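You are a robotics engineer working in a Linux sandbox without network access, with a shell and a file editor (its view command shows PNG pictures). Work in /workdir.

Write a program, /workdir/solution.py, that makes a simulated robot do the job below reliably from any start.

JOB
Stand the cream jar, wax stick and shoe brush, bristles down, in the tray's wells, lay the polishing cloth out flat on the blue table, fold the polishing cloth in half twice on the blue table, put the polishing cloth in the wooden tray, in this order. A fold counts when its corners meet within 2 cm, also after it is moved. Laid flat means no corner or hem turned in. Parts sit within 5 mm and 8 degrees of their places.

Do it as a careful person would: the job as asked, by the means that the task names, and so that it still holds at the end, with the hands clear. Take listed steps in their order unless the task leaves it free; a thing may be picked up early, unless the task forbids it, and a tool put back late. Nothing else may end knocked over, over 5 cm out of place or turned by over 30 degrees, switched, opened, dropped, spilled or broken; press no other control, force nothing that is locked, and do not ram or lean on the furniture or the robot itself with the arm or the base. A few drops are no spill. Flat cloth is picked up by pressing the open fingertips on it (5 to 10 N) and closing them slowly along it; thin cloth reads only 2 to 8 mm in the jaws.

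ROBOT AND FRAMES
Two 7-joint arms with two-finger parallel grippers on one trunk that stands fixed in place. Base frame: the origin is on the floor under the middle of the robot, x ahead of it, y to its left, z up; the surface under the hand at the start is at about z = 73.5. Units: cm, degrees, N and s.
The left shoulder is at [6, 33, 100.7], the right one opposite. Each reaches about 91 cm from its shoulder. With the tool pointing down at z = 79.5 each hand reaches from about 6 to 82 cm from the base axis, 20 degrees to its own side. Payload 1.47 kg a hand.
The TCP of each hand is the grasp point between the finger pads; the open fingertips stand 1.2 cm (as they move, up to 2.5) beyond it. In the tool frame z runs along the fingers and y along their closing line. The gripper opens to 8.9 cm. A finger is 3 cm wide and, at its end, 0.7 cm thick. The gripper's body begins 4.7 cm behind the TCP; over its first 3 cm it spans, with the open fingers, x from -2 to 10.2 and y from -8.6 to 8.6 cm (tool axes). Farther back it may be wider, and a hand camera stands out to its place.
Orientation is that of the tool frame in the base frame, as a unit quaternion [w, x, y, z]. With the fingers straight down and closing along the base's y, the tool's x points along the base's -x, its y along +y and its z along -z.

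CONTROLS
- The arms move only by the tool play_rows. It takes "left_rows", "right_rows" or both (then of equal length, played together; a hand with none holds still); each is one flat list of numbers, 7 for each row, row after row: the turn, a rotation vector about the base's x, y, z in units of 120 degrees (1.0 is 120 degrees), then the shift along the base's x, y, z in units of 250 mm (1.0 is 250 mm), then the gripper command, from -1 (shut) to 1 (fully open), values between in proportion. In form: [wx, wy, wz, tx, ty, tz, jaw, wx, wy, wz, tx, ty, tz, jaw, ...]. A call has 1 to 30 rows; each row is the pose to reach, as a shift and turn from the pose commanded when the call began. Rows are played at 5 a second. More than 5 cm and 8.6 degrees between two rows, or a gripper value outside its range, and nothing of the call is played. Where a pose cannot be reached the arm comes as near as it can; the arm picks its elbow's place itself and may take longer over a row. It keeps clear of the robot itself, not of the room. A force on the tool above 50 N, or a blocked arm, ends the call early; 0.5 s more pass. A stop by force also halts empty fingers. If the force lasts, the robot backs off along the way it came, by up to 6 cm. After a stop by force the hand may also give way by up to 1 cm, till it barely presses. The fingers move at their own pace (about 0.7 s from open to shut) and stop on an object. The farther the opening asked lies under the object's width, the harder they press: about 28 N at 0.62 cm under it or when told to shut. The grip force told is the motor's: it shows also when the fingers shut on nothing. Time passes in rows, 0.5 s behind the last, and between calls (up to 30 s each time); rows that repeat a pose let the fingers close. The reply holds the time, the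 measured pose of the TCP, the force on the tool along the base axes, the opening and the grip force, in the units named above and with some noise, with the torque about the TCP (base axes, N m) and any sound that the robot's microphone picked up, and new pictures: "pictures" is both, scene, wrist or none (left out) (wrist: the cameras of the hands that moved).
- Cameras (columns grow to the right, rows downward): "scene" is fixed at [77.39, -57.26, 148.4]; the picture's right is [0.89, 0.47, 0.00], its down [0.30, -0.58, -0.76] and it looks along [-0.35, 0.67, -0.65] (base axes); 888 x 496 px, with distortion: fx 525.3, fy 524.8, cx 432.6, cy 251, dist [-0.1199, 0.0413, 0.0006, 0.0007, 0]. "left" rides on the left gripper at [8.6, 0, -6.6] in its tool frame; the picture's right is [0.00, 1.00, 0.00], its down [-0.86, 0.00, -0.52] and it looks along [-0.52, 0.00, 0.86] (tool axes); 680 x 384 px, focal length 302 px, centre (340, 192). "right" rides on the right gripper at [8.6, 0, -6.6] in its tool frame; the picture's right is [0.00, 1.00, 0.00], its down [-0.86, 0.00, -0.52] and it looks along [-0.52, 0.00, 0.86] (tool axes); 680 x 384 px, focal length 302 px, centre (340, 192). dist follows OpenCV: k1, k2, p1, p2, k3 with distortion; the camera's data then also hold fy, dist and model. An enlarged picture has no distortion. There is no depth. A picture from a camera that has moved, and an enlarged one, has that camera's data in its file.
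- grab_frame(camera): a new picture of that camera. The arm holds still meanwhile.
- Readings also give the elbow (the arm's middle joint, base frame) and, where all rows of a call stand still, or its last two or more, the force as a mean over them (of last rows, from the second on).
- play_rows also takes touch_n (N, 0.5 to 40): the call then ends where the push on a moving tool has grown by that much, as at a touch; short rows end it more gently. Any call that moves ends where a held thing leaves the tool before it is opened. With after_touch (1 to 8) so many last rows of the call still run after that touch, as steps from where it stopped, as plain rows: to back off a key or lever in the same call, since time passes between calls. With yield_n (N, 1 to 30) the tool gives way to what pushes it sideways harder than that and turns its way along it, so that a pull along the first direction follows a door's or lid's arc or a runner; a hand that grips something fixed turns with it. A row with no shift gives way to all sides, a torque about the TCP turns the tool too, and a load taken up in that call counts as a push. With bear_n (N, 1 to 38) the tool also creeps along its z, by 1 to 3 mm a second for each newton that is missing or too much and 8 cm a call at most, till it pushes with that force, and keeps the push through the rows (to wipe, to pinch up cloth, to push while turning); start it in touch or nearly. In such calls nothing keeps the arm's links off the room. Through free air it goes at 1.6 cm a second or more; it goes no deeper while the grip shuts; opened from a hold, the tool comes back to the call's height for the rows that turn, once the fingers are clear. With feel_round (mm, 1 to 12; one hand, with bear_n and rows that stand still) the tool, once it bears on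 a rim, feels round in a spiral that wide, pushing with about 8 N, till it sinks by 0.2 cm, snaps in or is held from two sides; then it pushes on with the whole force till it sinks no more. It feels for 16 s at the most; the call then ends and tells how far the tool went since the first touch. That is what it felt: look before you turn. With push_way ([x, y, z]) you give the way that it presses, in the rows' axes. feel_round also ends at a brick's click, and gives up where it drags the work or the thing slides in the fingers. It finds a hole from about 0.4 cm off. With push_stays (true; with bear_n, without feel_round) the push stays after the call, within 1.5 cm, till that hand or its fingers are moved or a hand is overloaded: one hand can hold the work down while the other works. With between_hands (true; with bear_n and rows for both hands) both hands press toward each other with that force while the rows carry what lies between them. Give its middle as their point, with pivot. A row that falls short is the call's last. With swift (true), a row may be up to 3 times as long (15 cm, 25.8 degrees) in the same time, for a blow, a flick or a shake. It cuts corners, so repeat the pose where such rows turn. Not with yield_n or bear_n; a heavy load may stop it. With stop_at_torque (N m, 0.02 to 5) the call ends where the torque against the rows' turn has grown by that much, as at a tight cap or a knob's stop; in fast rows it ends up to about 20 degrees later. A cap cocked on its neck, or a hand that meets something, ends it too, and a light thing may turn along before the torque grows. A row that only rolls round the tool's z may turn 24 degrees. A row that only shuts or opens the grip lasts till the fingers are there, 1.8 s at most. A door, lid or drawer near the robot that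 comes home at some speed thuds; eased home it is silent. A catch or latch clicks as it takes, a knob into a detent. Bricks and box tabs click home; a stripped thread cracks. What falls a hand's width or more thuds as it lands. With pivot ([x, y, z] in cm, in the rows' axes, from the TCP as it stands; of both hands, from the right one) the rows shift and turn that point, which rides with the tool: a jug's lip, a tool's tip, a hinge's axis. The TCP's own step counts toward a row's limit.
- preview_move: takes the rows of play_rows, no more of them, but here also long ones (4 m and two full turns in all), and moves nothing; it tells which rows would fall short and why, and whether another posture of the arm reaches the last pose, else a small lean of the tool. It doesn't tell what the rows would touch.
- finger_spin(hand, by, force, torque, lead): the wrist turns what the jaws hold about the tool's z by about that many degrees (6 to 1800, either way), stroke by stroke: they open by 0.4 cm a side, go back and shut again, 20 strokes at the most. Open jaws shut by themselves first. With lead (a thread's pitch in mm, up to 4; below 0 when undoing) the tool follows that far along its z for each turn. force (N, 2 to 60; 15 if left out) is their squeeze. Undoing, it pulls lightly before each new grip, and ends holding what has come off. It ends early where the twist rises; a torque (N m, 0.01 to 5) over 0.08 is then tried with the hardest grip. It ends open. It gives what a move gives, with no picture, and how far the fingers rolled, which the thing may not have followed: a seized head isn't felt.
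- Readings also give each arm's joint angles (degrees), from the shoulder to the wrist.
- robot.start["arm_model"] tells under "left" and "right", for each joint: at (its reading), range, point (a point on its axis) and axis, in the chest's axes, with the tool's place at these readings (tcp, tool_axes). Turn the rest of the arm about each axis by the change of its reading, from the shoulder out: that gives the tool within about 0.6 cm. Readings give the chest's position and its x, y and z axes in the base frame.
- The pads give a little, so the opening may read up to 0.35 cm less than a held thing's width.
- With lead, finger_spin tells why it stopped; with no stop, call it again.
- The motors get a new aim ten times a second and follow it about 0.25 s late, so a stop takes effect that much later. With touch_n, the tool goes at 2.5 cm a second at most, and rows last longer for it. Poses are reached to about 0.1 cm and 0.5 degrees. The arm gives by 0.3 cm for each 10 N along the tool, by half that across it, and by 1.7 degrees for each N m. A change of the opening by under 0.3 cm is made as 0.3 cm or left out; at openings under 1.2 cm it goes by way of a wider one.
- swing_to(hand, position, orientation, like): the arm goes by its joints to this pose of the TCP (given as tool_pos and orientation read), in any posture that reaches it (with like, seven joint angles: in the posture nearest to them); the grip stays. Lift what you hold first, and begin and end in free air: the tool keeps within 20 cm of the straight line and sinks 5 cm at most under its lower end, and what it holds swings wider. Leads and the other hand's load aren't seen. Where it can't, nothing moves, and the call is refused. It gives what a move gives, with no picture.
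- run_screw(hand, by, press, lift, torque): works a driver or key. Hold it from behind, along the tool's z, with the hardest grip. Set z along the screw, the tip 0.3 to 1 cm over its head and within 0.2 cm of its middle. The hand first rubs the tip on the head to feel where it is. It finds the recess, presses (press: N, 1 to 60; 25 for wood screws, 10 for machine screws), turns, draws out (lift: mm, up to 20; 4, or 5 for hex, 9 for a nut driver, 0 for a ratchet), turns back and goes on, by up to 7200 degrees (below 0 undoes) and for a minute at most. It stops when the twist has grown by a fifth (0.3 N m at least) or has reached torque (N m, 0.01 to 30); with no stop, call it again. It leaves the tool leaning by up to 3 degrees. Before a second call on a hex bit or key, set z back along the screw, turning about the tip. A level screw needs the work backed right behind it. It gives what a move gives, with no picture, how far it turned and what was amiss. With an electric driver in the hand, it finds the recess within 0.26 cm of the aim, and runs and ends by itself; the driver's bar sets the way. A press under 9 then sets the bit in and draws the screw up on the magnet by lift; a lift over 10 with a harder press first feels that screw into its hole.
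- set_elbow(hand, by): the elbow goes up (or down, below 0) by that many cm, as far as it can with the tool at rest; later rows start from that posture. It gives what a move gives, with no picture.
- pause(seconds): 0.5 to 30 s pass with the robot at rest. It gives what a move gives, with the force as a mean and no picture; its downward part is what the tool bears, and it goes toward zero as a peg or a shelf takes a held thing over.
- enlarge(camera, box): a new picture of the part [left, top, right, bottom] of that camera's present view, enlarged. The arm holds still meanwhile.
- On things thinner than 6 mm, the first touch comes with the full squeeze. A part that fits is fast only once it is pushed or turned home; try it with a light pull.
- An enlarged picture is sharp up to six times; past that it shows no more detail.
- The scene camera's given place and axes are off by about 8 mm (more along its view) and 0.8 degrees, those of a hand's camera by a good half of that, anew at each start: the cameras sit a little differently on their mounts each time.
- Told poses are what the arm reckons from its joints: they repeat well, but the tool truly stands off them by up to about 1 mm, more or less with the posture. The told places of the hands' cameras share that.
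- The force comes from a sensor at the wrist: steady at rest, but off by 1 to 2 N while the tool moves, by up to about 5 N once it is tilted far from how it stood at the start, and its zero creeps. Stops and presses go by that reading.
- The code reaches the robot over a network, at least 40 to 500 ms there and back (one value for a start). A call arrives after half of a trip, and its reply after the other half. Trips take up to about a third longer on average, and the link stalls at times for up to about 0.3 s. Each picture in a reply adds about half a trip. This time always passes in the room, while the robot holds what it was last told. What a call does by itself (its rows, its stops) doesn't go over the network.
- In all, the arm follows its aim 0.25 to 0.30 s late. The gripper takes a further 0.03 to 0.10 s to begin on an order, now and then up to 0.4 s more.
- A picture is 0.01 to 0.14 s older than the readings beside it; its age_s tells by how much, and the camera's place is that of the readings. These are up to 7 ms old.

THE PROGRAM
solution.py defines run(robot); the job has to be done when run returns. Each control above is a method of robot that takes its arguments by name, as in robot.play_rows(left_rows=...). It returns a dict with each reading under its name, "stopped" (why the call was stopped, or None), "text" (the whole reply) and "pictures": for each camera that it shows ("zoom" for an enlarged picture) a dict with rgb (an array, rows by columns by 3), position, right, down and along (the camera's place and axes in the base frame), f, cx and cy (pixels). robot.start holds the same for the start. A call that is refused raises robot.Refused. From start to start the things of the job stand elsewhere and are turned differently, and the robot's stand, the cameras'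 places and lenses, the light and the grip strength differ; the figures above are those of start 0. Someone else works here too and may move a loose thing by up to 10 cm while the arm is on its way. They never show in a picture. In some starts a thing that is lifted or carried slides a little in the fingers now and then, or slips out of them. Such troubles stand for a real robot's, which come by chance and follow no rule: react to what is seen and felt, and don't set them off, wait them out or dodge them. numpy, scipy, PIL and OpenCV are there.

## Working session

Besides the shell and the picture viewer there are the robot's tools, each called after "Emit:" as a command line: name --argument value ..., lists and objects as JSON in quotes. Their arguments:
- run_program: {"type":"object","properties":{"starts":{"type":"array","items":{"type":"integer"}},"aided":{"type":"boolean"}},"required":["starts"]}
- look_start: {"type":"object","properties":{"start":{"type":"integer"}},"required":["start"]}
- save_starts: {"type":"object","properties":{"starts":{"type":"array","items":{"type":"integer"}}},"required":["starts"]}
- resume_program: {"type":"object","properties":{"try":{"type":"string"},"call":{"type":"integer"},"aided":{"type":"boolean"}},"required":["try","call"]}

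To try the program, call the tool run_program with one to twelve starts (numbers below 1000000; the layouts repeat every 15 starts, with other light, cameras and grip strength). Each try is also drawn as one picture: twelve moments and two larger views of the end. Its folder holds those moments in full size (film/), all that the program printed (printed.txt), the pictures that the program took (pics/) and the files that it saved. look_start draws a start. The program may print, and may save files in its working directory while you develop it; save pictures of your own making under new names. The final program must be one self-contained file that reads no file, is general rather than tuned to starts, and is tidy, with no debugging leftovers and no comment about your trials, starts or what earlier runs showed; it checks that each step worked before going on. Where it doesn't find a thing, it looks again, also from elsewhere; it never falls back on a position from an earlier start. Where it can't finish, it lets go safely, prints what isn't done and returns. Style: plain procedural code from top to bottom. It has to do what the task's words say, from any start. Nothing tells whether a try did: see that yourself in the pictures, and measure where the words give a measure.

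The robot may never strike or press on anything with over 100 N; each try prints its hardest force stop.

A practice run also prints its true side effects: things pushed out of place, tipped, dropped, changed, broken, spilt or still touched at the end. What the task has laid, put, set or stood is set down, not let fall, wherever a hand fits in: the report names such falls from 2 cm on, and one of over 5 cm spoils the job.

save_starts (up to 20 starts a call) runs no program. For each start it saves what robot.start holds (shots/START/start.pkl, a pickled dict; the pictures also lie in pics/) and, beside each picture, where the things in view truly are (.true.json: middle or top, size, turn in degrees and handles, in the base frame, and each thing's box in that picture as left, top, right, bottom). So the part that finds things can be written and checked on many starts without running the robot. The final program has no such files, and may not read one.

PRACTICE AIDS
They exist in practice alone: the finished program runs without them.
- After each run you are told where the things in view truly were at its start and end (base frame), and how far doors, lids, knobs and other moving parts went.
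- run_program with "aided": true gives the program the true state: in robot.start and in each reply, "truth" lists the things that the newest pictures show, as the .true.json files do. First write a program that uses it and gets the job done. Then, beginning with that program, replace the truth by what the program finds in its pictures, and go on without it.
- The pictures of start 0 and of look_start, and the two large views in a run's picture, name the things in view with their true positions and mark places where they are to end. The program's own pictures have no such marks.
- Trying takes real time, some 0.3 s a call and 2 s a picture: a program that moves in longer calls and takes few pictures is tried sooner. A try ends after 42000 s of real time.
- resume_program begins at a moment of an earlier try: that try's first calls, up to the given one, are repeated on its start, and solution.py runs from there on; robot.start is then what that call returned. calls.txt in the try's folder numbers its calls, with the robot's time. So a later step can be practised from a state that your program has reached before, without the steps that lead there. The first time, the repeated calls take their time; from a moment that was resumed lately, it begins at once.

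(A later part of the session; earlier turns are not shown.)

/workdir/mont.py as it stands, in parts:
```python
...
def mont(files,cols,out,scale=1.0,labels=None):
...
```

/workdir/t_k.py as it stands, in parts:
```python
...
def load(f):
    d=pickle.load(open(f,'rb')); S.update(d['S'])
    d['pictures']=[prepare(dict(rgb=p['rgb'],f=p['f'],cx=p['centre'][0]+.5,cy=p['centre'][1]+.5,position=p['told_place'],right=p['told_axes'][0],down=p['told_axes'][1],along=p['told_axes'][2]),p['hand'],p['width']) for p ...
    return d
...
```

```bash
cd /workdir && sed -n 1520,2016p solution.py
```

```text
        hang_and_lay(holding[:1], LAY_BY_ONE)
    elif holding:
        release(holding)


def pinch_places(line):
    """The outline's most promising corners, and the ends of the straight edges that run from the best of them."""
    places = sorted(outline_corners(line), key=lambda corner: -corner["likeness"] + corner["angle"] / 500)[:7]
    for corner, k in product(places[:3], (0, 1)):
        index = (corner["index"] + (1 - 2 * k) * int(corner["runs"][k] / 0.2 - 10)) % len(line)
        if corner["runs"][k] > 15 and min(length(line[index] - place["tip"]) for place in places) > 3:
            places.append({"tip": line[index], "legs": [corner["legs"][k]] * 2, "runs": [0.0, 0.0],
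                           "angle": 180.0, "likeness": 0.0})
    for place in places:
        place["trust"] = 0.3 if any(length(place["tip"] - spot) < 8 for spot in S["doubtful"]) else 1.0
        place["odds"] = place["trust"] * place["likeness"]
        place["worth"] = 5 * place["odds"] + place["trust"] * np.clip((150 - place["angle"]) / 40, 0, 1.5)
        place["options"] = pinch_options(line, place)
    return places


def runs_to(corner, place):
    """Whether the outline runs straight from this corner to this place."""
    between = place["tip"] - corner["tip"]
    return any(leg @ unit(between) > 0.93 and straight > 0.8 * length(between) - 1
               for leg, straight in zip(corner["legs"], corner["runs"]))


def pinch_choices(line, crosswise, flip):
    """Ways to pinch and lay the cloth, or only those that flip it over, by how much they promise to open it.

    A pair of places that lies along the lane, so that the cloth gets turned, is worth so much more.
    """
    places = pinch_places(line)
    choices = [(place["worth"] - cost - 7, {hand: own}, LAY_BY_ONE) for place, hand in product(places, HANDS)
               for cost, own in sorted(place["options"][hand], key=lambda option: option[0])[:1]]
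    for a, b in product(places, places):
        between = a["tip"] - b["tip"]
        span, turn = length(between), nearest_turn(90.0 - angle_of(between), 0.0)
        beyond = cross(line.mean(0) - b["tip"], between) > 0
        if span < 13 or abs(turn) > 110 or max(a["trust"], b["trust"]) < 1 or flip and not beyond:
            continue
        side = 27.3 < span < 31.5 and max(a["angle"], b["angle"]) < 135 and (runs_to(a, b) or runs_to(b, a))
        stations = LAY_TOWARD if beyond and not flip and (side or area(line) > HALF_OPEN) else LAY_OVER_EDGE
        joined = a["odds"] * runs_to(a, b) + b["odds"] * runs_to(b, a)
        worth = (a["worth"] + b["worth"] + 6 * joined * min(1.0, span / 27)
                 + 7 * side + (0.5 + 3 * side) * (not beyond) - max(0.0, span - 31) - abs(turn) / 90
                 + crosswise * abs(between[0]) / span)
        options = [sorted(((cost + (0.3 + 4 * side) * abs(way(own[1] + turn)[1])
                            + max(0.0, abs(own[1] + turn) - 100) / 5, own)
                           for cost, own in place["options"][hand]), key=lambda option: option[0])[:8]
                   for hand, place in zip(HANDS, (a, b))]
        pairs = sorted(((worth - left_cost - right_cost, {"left": left, "right": right}, stations)
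                        for (left_cost, left), (right_cost, right) in product(*options)), key=lambda pair: -pair[0])
        room = 2.5 + 5.0 * (between[0] / span) ** 2
        apart = (pair for pair in pairs if cdist(*map(hand_points, pair[1].values())).min() > room)
        choices += islice(apart, 2)
    return [choice[1:] for choice in sorted(choices, key=lambda choice: -choice[0])]


def can_lay(grasps, stations):
    """Whether the arms can reach these grasps and lay the cloth from them, with the idle one out of the way."""
    lifted, laying = lifted_off(grasps), along_lane(stations, *side_by_side(grasps))
    paths = {hand: [*approach(hand, hover_over(hand, own), 10.0), own, lifted[hand], *laying[hand]]
             for hand, own in grasps.items()}
    park(*[hand for hand in HANDS if hand not in grasps])
    return reachable({hand: [kept_clear(own, PINCH_WIDTH) for own in poses] for hand, poses in paths.items()})


def lay_anew(line, crosswise, flip=False):
    """Pinch the cloth where it promises most and lay it out; tells whether it was turned meanwhile."""
    choice = next((own for own in pinch_choices(line, crosswise, flip)[:15] if can_lay(*own)), None)
    if choice is None:
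        return False
    grasps, stations = choice
    if not hover(grasps, line, PINCH_WIDTH):
        return False
    holding = pinch_rim(grasps, line)
    if len(holding) == 1:
        park(OTHER[holding[0]])
    if holding:
        hang_and_lay(holding, stations if len(holding) == 2 else LAY_BY_ONE)
    S["doubtful"] = [tcp(hand)[:2] for hand in holding or grasps]
    return len(holding) < 2 or abs(unit(grasps["left"][0] - grasps["right"][0])[0]) > 0.7


def wipe_corner(line, corner):
    """Hold the cloth down with one open hand and stroke this corner outward with the other."""
    out, width = unit(corner - line.mean(0)), 2.0
    for hand, turn in product(sorted(HANDS, key=lambda own: -SIDE[own] * out[1]), (0.0, 180.0)):
        heading = nearest_turn(angle_of(out) + 90.0, SIDE[hand] * 60.0, 180.0) - SIDE[hand] * turn
        presses = {hand: pinch_pose(corner - 4.0 * out, heading, width=width),
                   OTHER[hand]: pinch_pose(corner - 19.0 * out, -SIDE[hand] * 60.0, width=width)}
        stroke = shifted(presses[hand], np.append(9.0 * out, 0.0))
        if clearance(hand_points(stroke), None) > 0.3 and reachable(
                {own: [*approach(own, hover_over(own, press), 10.0), press, stroke if own == hand else press]
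                 for own, press in presses.items()}):
            break
    else:
        return
    if hover(presses, line, width):
        come_down(presses)
        set_jaws({OTHER[hand]: width}, wait=8, bear_n=24.0, push_stays=True)
        start = shifted(pose_now(hand), -0.4 * UP)
        go(hand, start, shifted(start, np.append(9.0 * out, 0.0)), step=0.3, touch_n=20.0)
        move({own: [raised(own, 8.0)] for own in HANDS}, step=1.0, widths=dict.fromkeys(HANDS, PINCH_WIDTH))
        S["doubtful"] = [corner]


def spread_cloth():
    """Hang and lay the cloth till it lies flat; gives its outline, or None."""
    S["doubtful"], unturned, nearly, wipes, wiped = [], 0, 0, 0, False
    for attempt in range(60):
        line = see_cloth(None if attempt else (66.0, lane()))
        if line is None:
            continue
        stuck = stuck_corner(line) if wipes < 4 else None
        if stuck is not None and wiped:
            S["doubtful"], wiped = [stuck], False
            lay_anew(line, 0.0, flip=True)
        elif stuck is not None:
            wipe_corner(line, stuck)
            wipes, wiped = wipes + 1, True
        elif is_flat(line, 0.15 * max(0, nearly + wipes - 2)):
            return line
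        else:
            nearly += is_flat(line, 1.0)
            turned = lay_anew(line, 3.0 * unturned)
            unturned = 0 if turned or area(line) < HALF_OPEN else unturned + 1
    return None


# ---------------------------------------------------------------- folding and stowing
# Both hands carry a crease or an end of the cloth, and lay it down with that part leading.
# Stations: how far the fingertips are short of the goal, how high, and their tilt.
# On the way to the first fold: the share of that way that is left, and the height.

LIFT_CREASE = [(1.0, 7.0), (0.5, 13.0), (0.2, 17.0)]
FIRST_FOLD = [(21.5, 17.0, 0.0), (21.5, 13.8, 0.0), (11.5, 11.8, 14.0), (8.0, 9.8, 20.0), (5.0, 6.8, 26.0),
              (2.0, 2.5, 32.0), (0.0, 1.2, 32.0)]
LIFT_END = [(0.5, 5.0, 0.0), (2.0, 12.5, 0.0), (-3.0, 12.5, 0.0)]
SECOND_FOLD = [(12.0, 12.5, 0.0), (8.0, 10.7, 12.0), (4.0, 7.3, 22.0), (1.1, 3.6, 22.0), (0.0, 1.4, 22.0)]
LIFT_SQUARE = [(-2.0, 6.0, 0.0), (-7.0, 13.0, 0.0), (-9.0, 21.0, 0.0)]
INTO_BAY = [(14.0, 21.0, 0.0), (14.0, 15.0, 0.0), (13.0, 12.5, 4.0), (8.0, 8.0, 11.0), (2.5, 3.6, 18.0),
            (0.0, 2.2, 18.0)]
HANDS_APART, SLIDE_WIDTH, EDGE_WIDTH, OVERHANG, BITE, OVERLAP = 11.4, 8.0, 4.5, 1.35, 2.35, 0.25
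EDGE_TILTS = (32.0, 26.0, 19.0)


def midlines(corners):
    middles = (corners + np.roll(corners, 1, 0)) / 2
    return sorted([middles[[0, 2]], middles[[1, 3]]], key=lambda ends: length(ends[0] - ends[1]))


def near_and_far(line, forward=0.0):
    """The middles of the folded cloth's two ends that follow each other most nearly in this direction."""
    short, long = midlines(box_of(line))
    axes = [long] if length(long[0] - long[1]) > 0.75 * CLOTH_SIZE else [short, long]
    return max((ends[::k] for ends in axes for k in (1, -1)), key=lambda ends: unit(ends[1] - ends[0]) @ way(forward))


def is_folded(line, times):
    """Whether this is the outline of the cloth folded in half so many times, edge on edge."""
    if line is None or not times:
        return line is not None and is_flat(line, 0.6)
    short, long = (length(a - b) for a, b in midlines(box_of(line)))
    if times == 1:
        return 13.8 < short < 15.9 and 28.5 < long < 31.4 and area(line) > 395
    return 12.5 < short and long < 16.6 and area(line) > 165


def is_neat(line, times, leeway):
    """Whether the cloth is folded so many times, with no layer that both cameras see further astray than this."""
    limits = ((0.0, leeway), (90.0, leeway), (45.0, 0.73 * leeway), (135.0, 0.73 * leeway))
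    return is_folded(line, times) and not all(any(shows_inner_edge(picture, line, *limit) for limit in limits)
                                              for picture in [close_up(hand, line) for hand in HANDS])


def laying_paths(stations, goal, forward, gap, headings):
    """The hands' paths when they lay what they hold at the goal, the left hand lying across from the right one."""
    across = way(forward + 90.0) * np.sign(way(forward)[0])
    return {hand: [tip_pose(hand, goal - back * way(forward) + SIDE[hand] * gap / 2 * across, height,
                            headings[hand], -tilt * way(forward)) for back, height, tilt in stations]
            for hand in HANDS}


def facing(turn=0.0):
    """Headings at which the hands stand closest together, with their cameras outward."""
    return {hand: turn + SIDE[hand] * 90.0 for hand in HANDS}


def carry_cloth(paths, step):
    """Take the held cloth along these paths; tells whether both hands still hold it."""
    if move(paths, step=step, settle=2) or min(map(opening, HANDS)) < EMPTY:
        put_cloth_down(HANDS)
        return False
    return True


def draw_off(forward):
    """Open the tilted fingers, draw them out from under the cloth and bring the hands up and apart."""
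    set_jaws(dict.fromkeys(HANDS, 2.5), wait=1)
    paths = {hand: [reaching(hand, *shifted(pose_now(hand), np.append(3.5 * way(forward), 1.0)), spare=0.3)]
             for hand in HANDS}
    move(paths, step=0.8, settle=0)
    for hand in HANDS:
        apart = np.append(5.0 * unit(tcp(hand) - tcp(OTHER[hand]))[:2], 0.0)
        clear = reaching(hand, *shifted(paths[hand][0], np.append(way(forward), 5.0)))
        paths[hand] = [clear, reaching(hand, clear[0] + apart + 4.0 * UP, clear[1])]
    move(paths, step=2.0, settle=0)


def creases(line, forward):
    """The flat cloth's midlines: the turn that brings each square to this direction, its middle and its length.

    A cloth that lies a little askew folds with its layers offset along the crease.  The midline comes first
    whose offset makes up for the outer layer's longer way round the second fold.
    """
    corners = line[cdist(square_of(line), line).argmin(1)]
    diagonal = angle_of(max(corners[:2] - corners[2:], key=length))
    options = [(nearest_turn(forward + 90.0 - angle_of(a - b), 0.0), (a + b) / 2, length(a - b))
               for ends in midlines(corners) for a, b in (ends, ends[::-1])]
    return sorted(options, key=lambda own: abs(own[0]) + 90.0 * (way(2 * (diagonal + own[0] - forward))[1] < 0))


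def first_fold(line):
    """Pinch the flat cloth at both ends of a midline, lift it till the halves hang together and lay them down."""
    forward, goal = 65.0, np.array([S["edge"] + 22.0, lane() + 6.0])
    heading, start = forward - 90.0, goal - FIRST_FOLD[0][0] * way(forward)
    for turn, middle, span in creases(line, forward):
        gap = span - 4.0
        laying = laying_paths(FIRST_FOLD, goal, forward, gap, dict.fromkeys(HANDS, heading))
        grasps = {hand: pinch_pose(middle - SIDE[hand] * gap / 2 * way(heading - turn), heading - turn) for hand in HANDS}
        lifting = [(start + share * (middle - start), height, heading - share * turn) for share, height in LIFT_CREASE]
        paths = {hand: [tip_pose(hand, spot - SIDE[hand] * gap / 2 * way(own), height, own)
                        for spot, height, own in lifting] + laying[hand] for hand in HANDS}
        if reachable({hand: [*approach(hand, hover_over(hand, own), 10.0), own, *paths[hand]]
                      for hand, own in grasps.items()}):
            break
    else:
        return
    if not hover(grasps, line, PINCH_WIDTH):
        return
    pinch(grasps, 0.45, (0.0, 0.0))
    if not all(ONE_LAYER <= opening(hand) < WEDGED for hand in HANDS):
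        release(HANDS)
    elif carry_cloth({hand: own[:len(LIFT_CREASE) + 1] for hand, own in paths.items()}, 2.0) \
            and carry_cloth(laying, 1.5):
        draw_off(forward)


def edge_place():
    """Where the cloth's near end is seen to jut over the table's edge: as far between the arms as the tray allows."""
    return np.array([S["edge"] - OVERHANG - 0.5, np.clip(-3.0, lane() - 11.8, lane() + 11.8)])


def slide_to_edge(line, forward, nudge=None):
    """Press the fingertips on the middle of the folded cloth, and turn and slide it to the table's near edge.

    With a nudge it goes just so far along x.  Tells whether the cloth was there to be slid.
    """
    near, far = near_and_far(line, forward)
    middle, goal, turn = (near + far) / 2, edge_place() + [length(far - near) / 2, 0.0], -angle_of(far - near)
    goal[0] = goal[0] if nudge is None else middle[0] + nudge
    press = pinch_pose(middle, outward("right", middle) - turn / 2, width=SLIDE_WIDTH)
    park("left")
    if not hover({"right": press}, line, SLIDE_WIDTH):
        return False
    come_down({"right": press})
    height = tcp("right")[2] - S["z"] - 0.2
    roomy = [middle[0], np.clip(middle[1], lane() - 7.0, lane() + 7.0)] if abs(turn) > 10 else middle
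    go("right", *[pose(at_height(spot, height), press[1] + share * turn)
                  for spot, share in ((middle, 0.0), (roomy, 0.1), (roomy, 0.9), (goal, 1.0))], step=0.5, settle=2)
    go("right", raised("right", 8.0), step=1.0, settle=0)
    return True


def look_at_end(line):
    """Bring the hands over the cloth's jutting end; gives the point of that end under each, or None."""
    near, far = near_and_far(line)
    if (np.abs(near - edge_place()) > [0.9, 1.5]).any() or abs(angle_of(far - near)) > 3.5:
        return None
    ys = {hand: near[1] + SIDE[hand] * HANDS_APART / 2 for hand in HANDS}
    travel({hand: edge_pose(hand, at_height((S["edge"] + 2.5, y), 5.0), 0.0, EDGE_WIDTH) for hand, y in ys.items()},
           dict.fromkeys(HANDS, EDGE_WIDTH), height=10.0)
    pictures = {hand: take_picture(hand) for hand in HANDS}
    if has_moved(line, pictures["left"]):
        return None
    return {hand: np.array([edge_near(pictures[hand], near[0] + 0.5, y + np.arange(-1.5, 1.5, 0.1)), y])
            for hand, y in ys.items()}


def bring_to_edge(line, times, forward=0.0):
    """Slide the folded cloth till its end juts rightly over the edge; gives its outline and that end, or None."""
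    for attempt in range(6):
        ends = None if forward else look_at_end(line)
        nudge = ends and S["edge"] - OVERHANG - np.mean([end[0] for end in ends.values()])
        if ends and abs(nudge) < 0.2 + 0.05 * attempt:
            return line, ends
        forward = 0.0 if slide_to_edge(line, forward, nudge) else forward
        line = see_cloth()
        if not is_folded(line, times):
            break
    return None


def edge_pose(hand, tip, tilt, width):
    """The pose with the inner fingertip resting on this point and, by the tilt, the outer one lower down."""
    turned = SIDE[hand] * 90.0, (tilt, 0.0)
    return pose(tip - tool_axes(*turned) @ [0.0, SIDE[hand] * width / 2, tip_length(width)], *turned)


def roll_jaws(tips, stages):
    """Take each hand's jaws through its stages of tilt and opening, with the inner fingertip at rest."""
    rows = {}
    for hand, own in stages.items():
        steps = np.vstack([np.linspace(a, b, 6)[1:] for a, b in zip(own, own[1:])] + [own[-1]] * 2)
        rows[hand] = rows_to(hand, [edge_pose(hand, tips[hand], *step) for step in steps], steps[:, 1])
        S["width"][hand] = own[-1][1]
    play(rows)


def edge_tilt(hand, tip):
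    """The steepest tilt that the arm manages over this point, so that its outer finger gets well under the cloth."""
    return next((tilt for tilt in EDGE_TILTS[:-1] if reachable({hand: [edge_pose(hand, tip, tilt + 2.0, EDGE_WIDTH)]})),
                EDGE_TILTS[-1])


def leaves_layer(hand, tip):
    """Whether the hand's camera shows cloth still jutting out beside the jaws that have lifted its end."""
    picture = take_picture(hand)
    beside = map_points(tip[:2] - 3.0, tip[:2] + [-0.5 - opening(hand) / 2, 3.0], 0.05, 0.0)
    yellow = sample(hues(picture)[1], project(picture, beside)) - S["cast"][hand][1]
    return 0.05 ** 2 * np.sum(yellow > 0.4) > 0.7


def take_at_edge(ends, least, most):
    """Pin the cloth inside the table's edge and roll its jutting end up into the jaws.

    Tells whether the jaws and the cameras then show all layers held; else it lets go.
    """
    tips = {hand: at_height((max(x + BITE, S["edge"] + 0.7), y), 0.0) for hand, (x, y) in ends.items()}
    tilts = {hand: edge_tilt(hand, tip) for hand, tip in tips.items()}
    grasps = {hand: edge_pose(hand, tips[hand], tilts[hand], EDGE_WIDTH) for hand in HANDS}
    if not move({hand: [shifted(own, 4.0 * UP)] for hand, own in grasps.items()}, step=1.0, settle=0):
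        come_down(grasps)
    if all(length(tcp(hand) - own[0]) < 1.4 for hand, own in grasps.items()):
        tips = {hand: at_height(tips[hand], tcp(hand)[2] - grasps[hand][0][2]) for hand in HANDS}
        roll_jaws(tips, {hand: [(tilts[hand], EDGE_WIDTH), (tilts[hand], tip[0] - ends[hand][0] - 0.25),
                                (0.0, tip[0] - S["edge"] + 0.3), (0.0, 0.0)] for hand, tip in tips.items()})
        move({hand: [shifted(pose_now(hand), 1.5 * UP)] for hand in HANDS}, step=0.5, settle=2)
        if all(least[hand] <= opening(hand) < most and not leaves_layer(hand, tips[hand]) for hand in HANDS):
            return True
        roll_jaws(tips, dict.fromkeys(HANDS, [(0.0, 0.0), (0.0, 0.0), (0.0, EDGE_WIDTH)]))
    move({hand: [pose(at_height(tcp(hand), 9.0), SIDE[hand] * 90.0)] for hand in HANDS}, step=1.0, settle=0)
    return False


def take_end(line, times, forward=0.0):
    """Get all layers of the folded cloth's rear end into the jaws; gives its last outline and the place held, or None."""
    least, most = (((ONE_LAYER, TWO_LAYERS), FOUR_LAYERS), ((FOUR_LAYERS, 0.3), WEDGED))[times - 1]
    for attempt in range(3):
        at_edge = is_folded(line, times) and bring_to_edge(line, times, 0.0 if attempt else forward)
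        if not at_edge:
            break
        line, ends = at_edge
        if take_at_edge(ends, dict(zip(HANDS, np.array(least) - 0.02 * attempt)), most):
            return line, sum(ends.values()) / 2 + [BITE, 0.0]
        line = see_cloth()
    return None


def end_paths(stations, goal, forward=0.0):
    """The paths of the hands that hold an end of the folded cloth."""
    return laying_paths(stations, goal, forward, HANDS_APART, facing(nearest_turn(forward, 0.0, 180.0)))


def far_end():
    """The middle of the held strip's far end, as it lies on the table; or None."""
    pictures = [take_picture(hand) for hand in HANDS]
    line = cloth_outline(pictures, 0.3)
    if line is None or not 12.0 < line[:, 0].max() - tcp("left")[0] < 20.0:
        return None
    short = line[:, 0].max() - line[:, 0]
    y = np.percentile(line[(short > 2.0) & (short < 6.0), 1], [25, 75]).mean()
    end = line[(short < 3.0) & (np.abs(line[:, 1] - y) < 6.0), 0]
    return np.array([np.median(end), y]) if len(end) else None


def second_fold(line, held):
    """Lift the strip's held end, see where its far end then lies and lay the one on the other; tells if it got there."""
    near, far = near_and_far(line)
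    if not carry_cloth(end_paths(LIFT_END, held), 1.5):
        return False
    end = far_end()
    end = held + [19.0, 0.0] if end is None else end
    lying = angle_of(end - held)
    goal, forward = end - (BITE - OVERLAP) * way(lying), lying + angle_of(far - near)
    if not carry_cloth(end_paths(SECOND_FOLD, goal, forward), 1.2):
        return False
    set_jaws(dict.fromkeys(HANDS, 2.5), wait=1)
    for station, gap, step in (((-4.0, 1.1, 0.0), 0.0, 0.6), ((-4.0, 7.0, 0.0), 0.0, 2.0), ((0.0, 12.0, 0.0), 10.0, 3.0)):
        move(laying_paths([station], goal, forward, HANDS_APART + gap, facing(forward)), step=step, settle=0)
    return True


def into_bay(stations):
    return end_paths(stations, on_tray(BAY_MIDDLE + [-4.8, 0.0])[:2], S["tray"][2] + 180.0)


def stow(held):
    """Lift the folded cloth by its held end, see where the tray is and lay it in the bay; tells if it got there."""
    if not (carry_cloth(end_paths(LIFT_SQUARE, held), 2.0) and carry_cloth(into_bay(INTO_BAY[:1]), 2.0)):
        return False
    pictures = [take_picture(hand) for hand in HANDS]
    for picture in pictures:
        picture["clear"] &= ~ndimage.binary_dilation(colours(picture)["cloth"], iterations=6)
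    refresh_tray(pictures)
    if not carry_cloth(into_bay(INTO_BAY), 1.5):
        return False
    set_jaws(dict.fromkeys(HANDS, 2.5), wait=1)
    move(into_bay([(-0.5, 1.9, 0.0)]), step=0.6, widths=dict.fromkeys(HANDS, EDGE_WIDTH))
    move(into_bay([(-0.5, 8.0, 0.0)]), step=1.0, settle=0)
    return True


# ---------------------------------------------------------------- the job

STEPS = [f"stand the {name} in its well" for name in THINGS] + [
    "lay the cloth out flat", "fold the cloth in half twice", "put the cloth in the tray"]


def begin(robot):
    S.update(robot=robot, now=robot.start, z=73.5, width=dict.fromkeys(HANDS, FULL_OPEN), table=None, done=0,
             drawn=0, frames={}, stood=[], carried={}, misses=[], slide={}, doubtful=[], alarm=np.zeros(2))


def fold_twice(line, leeway):
    """Fold the flat cloth in half twice; gives its outline if that worked, else None."""
    for _ in range(3):
        first_fold(line)
        line = see_cloth()
        if not is_folded(line, 0):
            break
    taken = is_neat(line, 1, leeway) and take_end(line, 1)
    line = see_cloth() if taken and second_fold(*taken) else None
    return line if is_neat(line, 2, leeway) else None


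def put_in_tray(line, leeway):
    """Turn the folded cloth's open end to the table's edge and stow it; tells whether it lies folded in the bay."""
    taken = take_end(line, 2, forward=180.0)
    line = see_cloth() if taken and stow(taken[1]) else None
    return is_neat(line, 2, leeway) and over_bay(line, 0.3).mean() > 0.95


def do_steps():
    """Do the steps in their order, counting those that hold; a cloth that goes wrong is laid out anew."""
    for name in list(THINGS)[len(S["stood"]):]:
        if not stand_in_well(name):
            return
        S["stood"].append(name)
        S["done"] += 1
    for leeway in (2.05, 2.15, 2.25, 2.35, 2.45):
        S["done"] = len(THINGS)
        line = spread_cloth()
        if line is None:
            return
        S["done"] += 1
        line = fold_twice(line, leeway)
        if line is not None:
            S["done"] += 1
            if put_in_tray(line, leeway + 0.3):
                S["done"] += 1
                return


def set_down_what_is_held():
    for hand in HANDS:
        if S["now"][hand + "_grip_force"] > 5.0 and opening(hand) > EMPTY:
            touch_down(hand, tcp(hand)[2] - S["z"], step=0.5)
            let_go(hand)


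def run(robot):
    begin(robot)
    for attempt in range(3):
        try:
            if survey(attempt):
                do_steps()
                break
        except robot.Refused as refusal:
            print("A call was refused:", refusal)
            set_down_what_is_held()
    park(*HANDS)
    for step in STEPS[S["done"]:]:
        print("Not done:", step)
```

```bash
cd /workdir && ls runs/092_start111/pics | head -20; cat runs/092_start111/pics/$(ls runs/092_start111/pics | grep json | sed -n 5p); echo; cat t_k.py; cat mont.py; for r in runs/092_*; do echo $r $(wc -l < $r/calls.txt) $(ls $r/pics/*.png | wc -l) $(grep -c enlarge $r/calls.txt) $(tail -1 $r/calls.txt); done
```

```text
000_left.json
000_left.png
000_right.json
000_right.png
000_scene.json
000_scene.png
005_left.json
005_left.png
006_right.json
006_right.png
013_right.json
013_right.png
017_left.json
017_left.png
020_left.json
020_left.png
024_right.json
024_right.png
026_right.json
026_right.png
{"position": [62.03, -19.98, 115.38], "right": [-0.0005, -1.0, -0.0042], "down": [-1.0, 0.0005, 0.0072], "along": [-0.0072, 0.0042, -1.0], "f": 301.7, "cx": 340.0, "cy": 192.0, "age_s": 0.053}
from t_ov import *
import glob
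def load(f):
    d=pickle.load(open(f,'rb')); S.update(d['S'])
    d['pictures']=[prepare(dict(rgb=p['rgb'],f=p['f'],cx=p['centre'][0]+.5,cy=p['centre'][1]+.5,position=p['told_place'],right=p['told_axes'][0],down=p['told_axes'][1],along=p['told_axes'][2]),p['hand'],p['width']) for p in d['pictures']]
    return d
if __name__=='__main__':
  ims=[];labs=[]
  for n in ('shoe brush','cream jar','wax stick'):
    for f in sorted(glob.glob('runs/069_*/d*_fall.pkl')):
        d=load(f)
        if d['name']!=n or 'centre' not in d['truth'] or d['truth']['centre'][2]<70: continue
        c=np.array(d['truth']['centre'])
        ims.append(crop(d['pictures'][0],c,c[None],span=13,size=170)); labs.append(f[9:16]+' %d'%d['truth']['tilt'])
  mont(ims,8,'tmp/a.png',1,labs)
  print(d['truth'])
import sys,cv2,numpy as np
def mont(files,cols,out,scale=1.0,labels=None):
    ims=[cv2.imread(f) if isinstance(f,str) else f for f in files]
    ims=[cv2.resize(i,None,fx=scale,fy=scale,interpolation=cv2.INTER_AREA) for i in ims]
    h=max(i.shape[0] for i in ims); w=max(i.shape[1] for i in ims)
    rows=(len(ims)+cols-1)//cols
    M=np.zeros((rows*h,cols*w,3),np.uint8)
    for k,i in enumerate(ims):
        r,c=divmod(k,cols); M[r*h:r*h+i.shape[0],c*w:c*w+i.shape[1]]=i
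        l=labels[k] if labels else (files[k][-28:] if isinstance(files[k],str) else str(k))
        cv2.putText(M,l,(c*w+3,r*h+14),0,0.45,(0,0,0),3);cv2.putText(M,l,(c*w+3,r*h+14),0,0.45,(0,255,0),1)
    cv2.imwrite(out,M)
if __name__=='__main__':
    mont(sys.argv[4:],int(sys.argv[2]),sys.argv[1],float(sys.argv[3]))
runs/092_start102 462 118 6 462 946.9 s play_rows
runs/092_start103 318 97 6 318 671.9 s play_rows
runs/092_start104 347 98 6 347 690.0 s play_rows
runs/092_start105 394 111 6 394 779.2 s play_rows
runs/092_start106 420 107 6 420 813.6 s play_rows
runs/092_start107 311 95 6 311 613.0 s play_rows
runs/092_start108 279 89 6 279 569.5 s play_rows
runs/092_start109 283 89 6 283 634.4 s play_rows
runs/092_start110 275 88 6 275 586.9 s play_rows
runs/092_start111 636 156 6 636 1380.9 s play_rows
runs/092_start112 510 119 6 510 1081.8 s play_rows
runs/092_start113 314 102 6 314 713.5 s play_rows
```

```bash
cd /workdir && cat > chk_run.py <<'E'
import sys,glob,os,cv2,numpy as np
from mont import mont
runs=sorted(glob.glob('runs/%s_*'%sys.argv[1]))
flat=[];zs=[];lf=[];lz=[]
def cropc(f,size=330):
    im=cv2.imread(f); l=np.log(cv2.GaussianBlur(im.astype(np.float32),(0,0),1)+12)
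    m=((l[...,1]-l[...,0])>0.45+0.45*np.maximum(l[...,2]-l[...,1],0)).astype(np.uint8)
    n,lab,st,c=cv2.connectedComponentsWithStats(m)
    if n<2: return cv2.resize(im,(size,size))
    i=1+st[1:,4].argmax(); x,y=st[i,0]+st[i,2]//2,st[i,1]+st[i,3]//2
    p=cv2.copyMakeBorder(im,size,size,size,size,cv2.BORDER_CONSTANT)
    return p[y+size//2:y+size//2+size,x+size//2:x+size//2+size]
for r in runs:
    ps=sorted(glob.glob(r+'/pics/*.png'),key=lambda f:int(os.path.basename(f).split('_')[0]))
    z=[i for i,f in enumerate(ps) if 'zoom' in f]
    if not z: print(r,'no zoom'); continue
    k=z[-6] if len(z)>=6 else z[0]
    flat.append(cropc(ps[k-6])); lf.append(r[9:]+' '+os.path.basename(ps[k-6]))
    for j in z[-6::2]:
        im=cv2.imread(ps[j]); s=250/max(im.shape[:2]); zs.append(cv2.resize(im,None,fx=s,fy=s,interpolation=cv2.INTER_AREA)); lz.append(r[14:])
mont(flat,4,'tmp/flat.png',1.15,lf); mont(zs,6,'tmp/folds.png',1,lz)
E
python3 chk_run.py 092
```

```text
(no output)
```

View /workdir/tmp/flat.png

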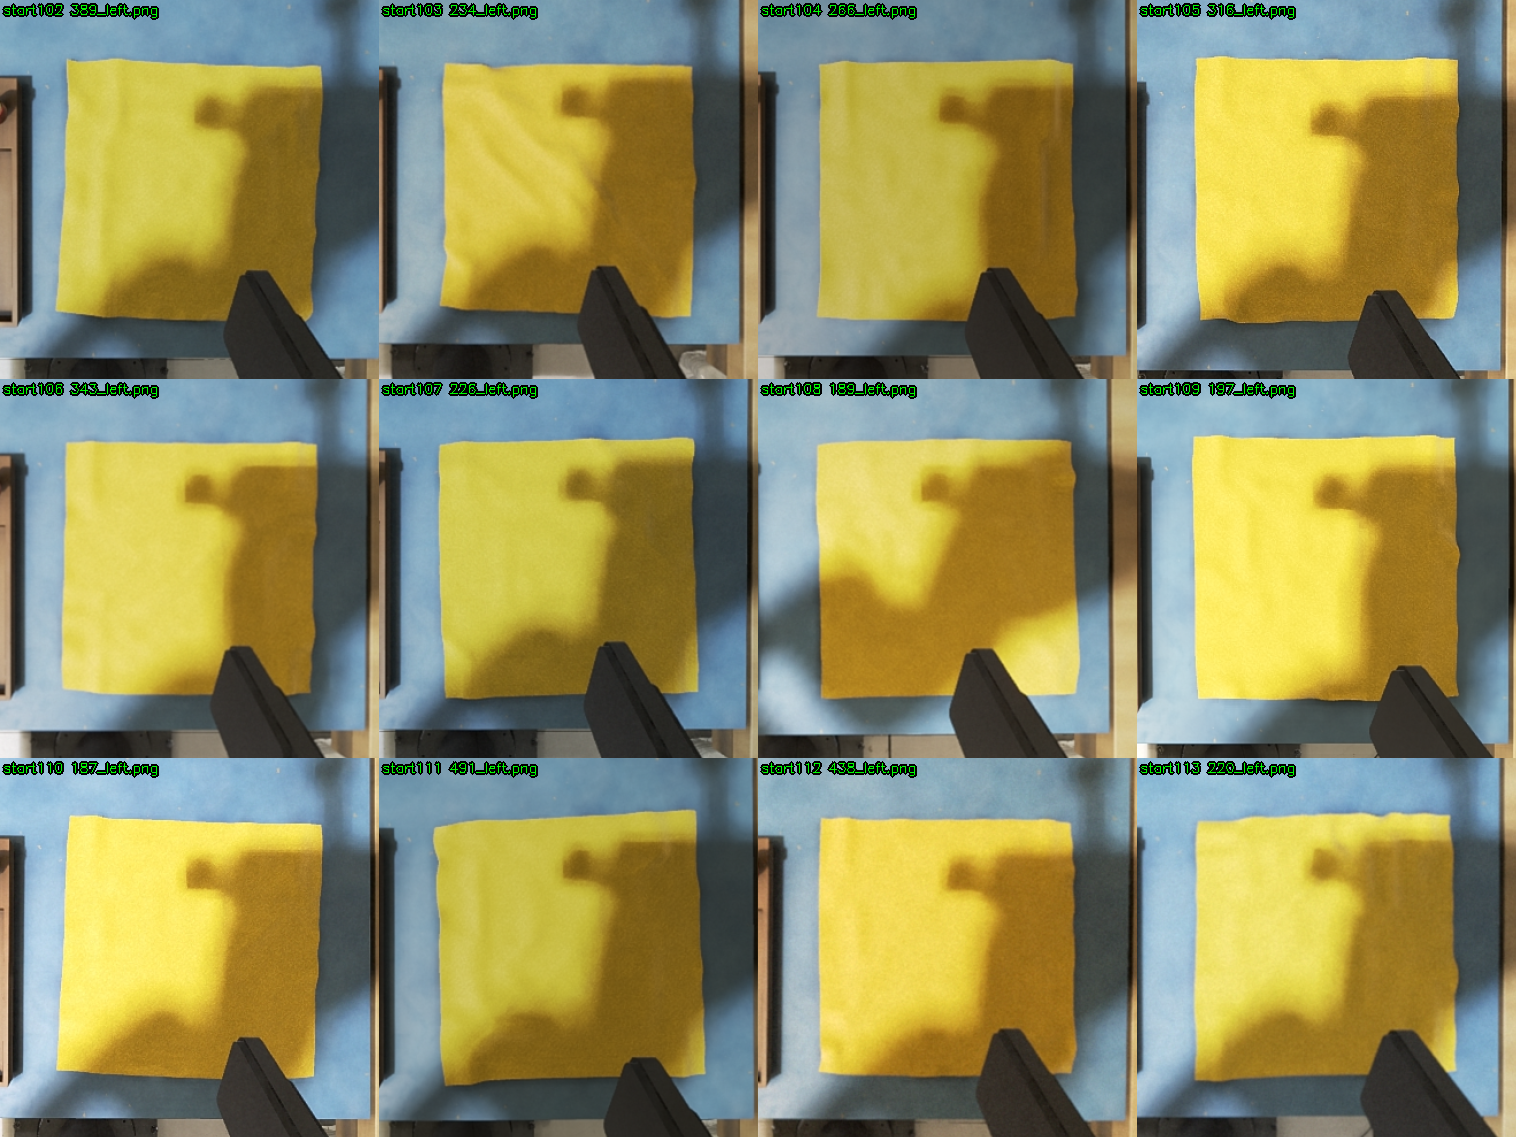

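View /workdir/tmp/folds.png

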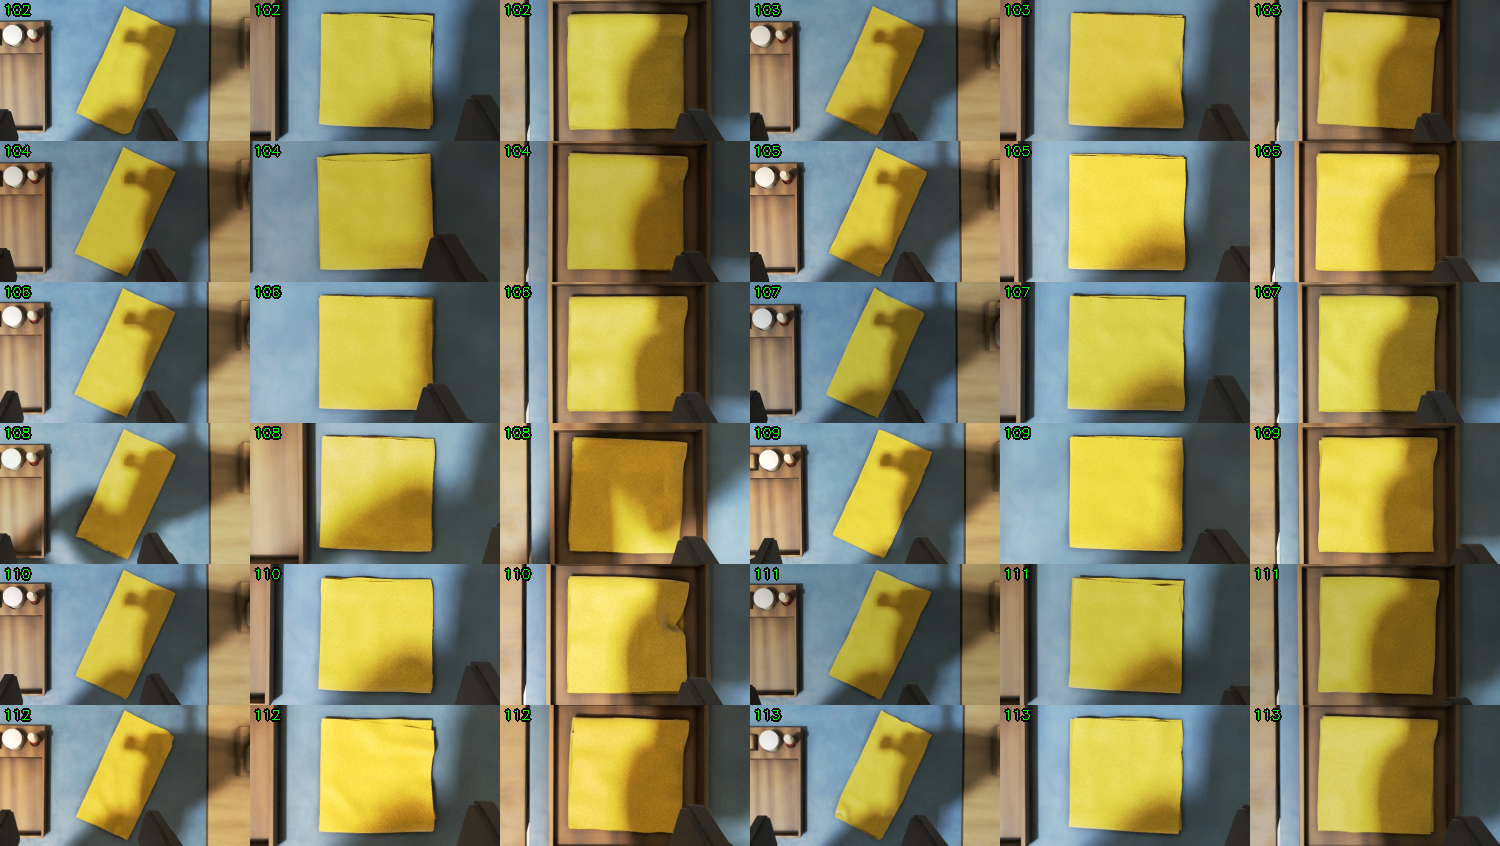

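```bash
cd /workdir && cat > chk_seq.py <<'E'
import sys,glob,os,json,numpy as np
for r in sorted(glob.glob('runs/%s_*'%sys.argv[1])):
    ps=sorted(glob.glob(r+'/pics/*.json'),key=lambda f:int(os.path.basename(f).split('_')[0]))
    out=[]
    for f in ps:
        b=os.path.basename(f); n=int(b.split('_')[0])
        if n==0: continue
        d=json.load(open(f)); p=d['position']
        if 'zoom' in b: out.append('Z'); continue
        down=d['along'][2]<-0.99 and p[2]>105
        if down and 'left' in b:
            ld=any(abs(p[0]-x)<1 and abs(p[1]-y-20)<1 for x,y in ((62,0),(54,6),(65,10),(47,-5)))
            out.append((' D%d' if ld else ' C%d')%n)
        elif down: pass
        else: out.append(b.split('_')[1][0])
    print(r[5:],''.join(out))
E
python3 chk_seq.py 092; for r in runs/092_*; do echo $r; cat $r/printed.txt | head -3; done
```

```text
092_start102  D5rllrr D30lllll D54lllll D79lllll C103r C124l C147l C171l C195l C225l C246r C260l C281l C302l C322 C325l C348l C368l C389l C406 C408ZZr C420lrlrlr C448 C450ZZr C464lrr C478lrlrlr C505 C509 C511ZZ
092_start103  D5rllrr D30lllll D55lllll D80lll D99lllll C121l C145l C168l C191l C213l C234l C252 C255ZZr C268lrlrlr C295 C297ZZr C312lrr C326lrlrlr C354 C358 C360ZZ
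092_start104  D5rllrr D34lllll D59lllll D86lllll C110r C131l C154l C176l C198l C229r C245l C266l C285 C287ZZr C301lrlrlr C328 C330ZZr C344lrr C358lrlrlr C386 C390 C392ZZ
092_start105  D5rllrr D30lllll D56lll D74ll D94ll D112lllll D134lllll C156l C178l C200l C230l C252l C273l C294l C316l C333 C335ZZr C348lrlrlr C375 C377ZZr C392lrr C406lrlrlr C433 C437 C439ZZ
092_start106  D5rllrr D30lllll D55lllll D81lllll C106r C127l C152l C176l C198l C220l C242l C280l C302l C322l C343l C362 C364ZZr C377lrlrlr C404 C406ZZr C420lrr C433lrlrlr C460 C465 C467ZZ
092_start107  D4rllrr D29lllll D54lllll D78lllll C102r C124l C147l C168l C190r C205l C226l C245 C247ZZr C260lrlrlr C287 C289ZZr C305lrr C318lrlrlr C346 C350 C352ZZ
092_start108  D5rllrr D30r D45rrrrr D70lllll D100lllll C122l C145l C168l C189l C208 C210ZZr C225lrlrlr C253 C255ZZr C271lrr C285lrlrlr C312 C316 C318ZZ
092_start109  D4rllrr D29lllll D54lllll D80lllll C104l C129l C152l C174l C197l C215 C217ZZr C231lrlrlr C259 C261ZZr C275lrr C289lrlrlr C317 C322 C324ZZ
092_start110  D4rllrr D29lllllll D59lllll D95lllll C119l C142l C164l C187l C205 C207ZZr C221lrlrlr C249 C251ZZr C266lrr C280lrlrlr C308 C312 C314ZZ
092_start111  D5rllrr D30lllll D55r D69lllll D93lllll C115l C138l C161r C181l C203l C225l C254l C275r C289l C310l C333l C353r C367l C388l C409l C429l C450l C471l C491l C508 C510ZZr C522lrl C542lrr C557lrlrlr C583 C585ZZr C600lrr C613lr C632r C642lrr C657lrlrlr C683 C688 C690ZZ
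092_start112  D4rllrr D29lllll D55lllll D79lllll C102l C126l C149l C171l C195l C225l C247r C265l C287l C326l C347l C382l C403r C417l C438l C457 C459ZZr C471lrlrlr C498 C500ZZr C515lrr C529lrlrlr C555 C560 C562ZZ
092_start113  D4rllrr D29lllll D54lllll D79r D87ll D106r D114lllll C137r C157r C176l C198l C220l C238 C240ZZr C253lrlrlr C281 C283ZZr C298r C308lrr C323lrlrlr C351 C355 C357ZZ
runs/092_start102
runs/092_start103
runs/092_start104
runs/092_start105
runs/092_start106
runs/092_start107
runs/092_start108
runs/092_start109
runs/092_start110
runs/092_start111
runs/092_start112
runs/092_start113
```

```bash
cd /workdir && sel(){ for f in runs/092_start$1/pics/*.png; do n=$(basename $f | cut -d_ -f1); n=$((10#$n)); if [ $n -ge $2 ] && [ $n -le $3 ]; then echo $f; fi; done; }; python3 mont.py tmp/a.png 4 0.55 $(sel 105 56 135); python3 mont.py tmp/b.png 4 0.55 $(sel 103 80 106) $(sel 113 79 122)
```

```text
(no output)
```

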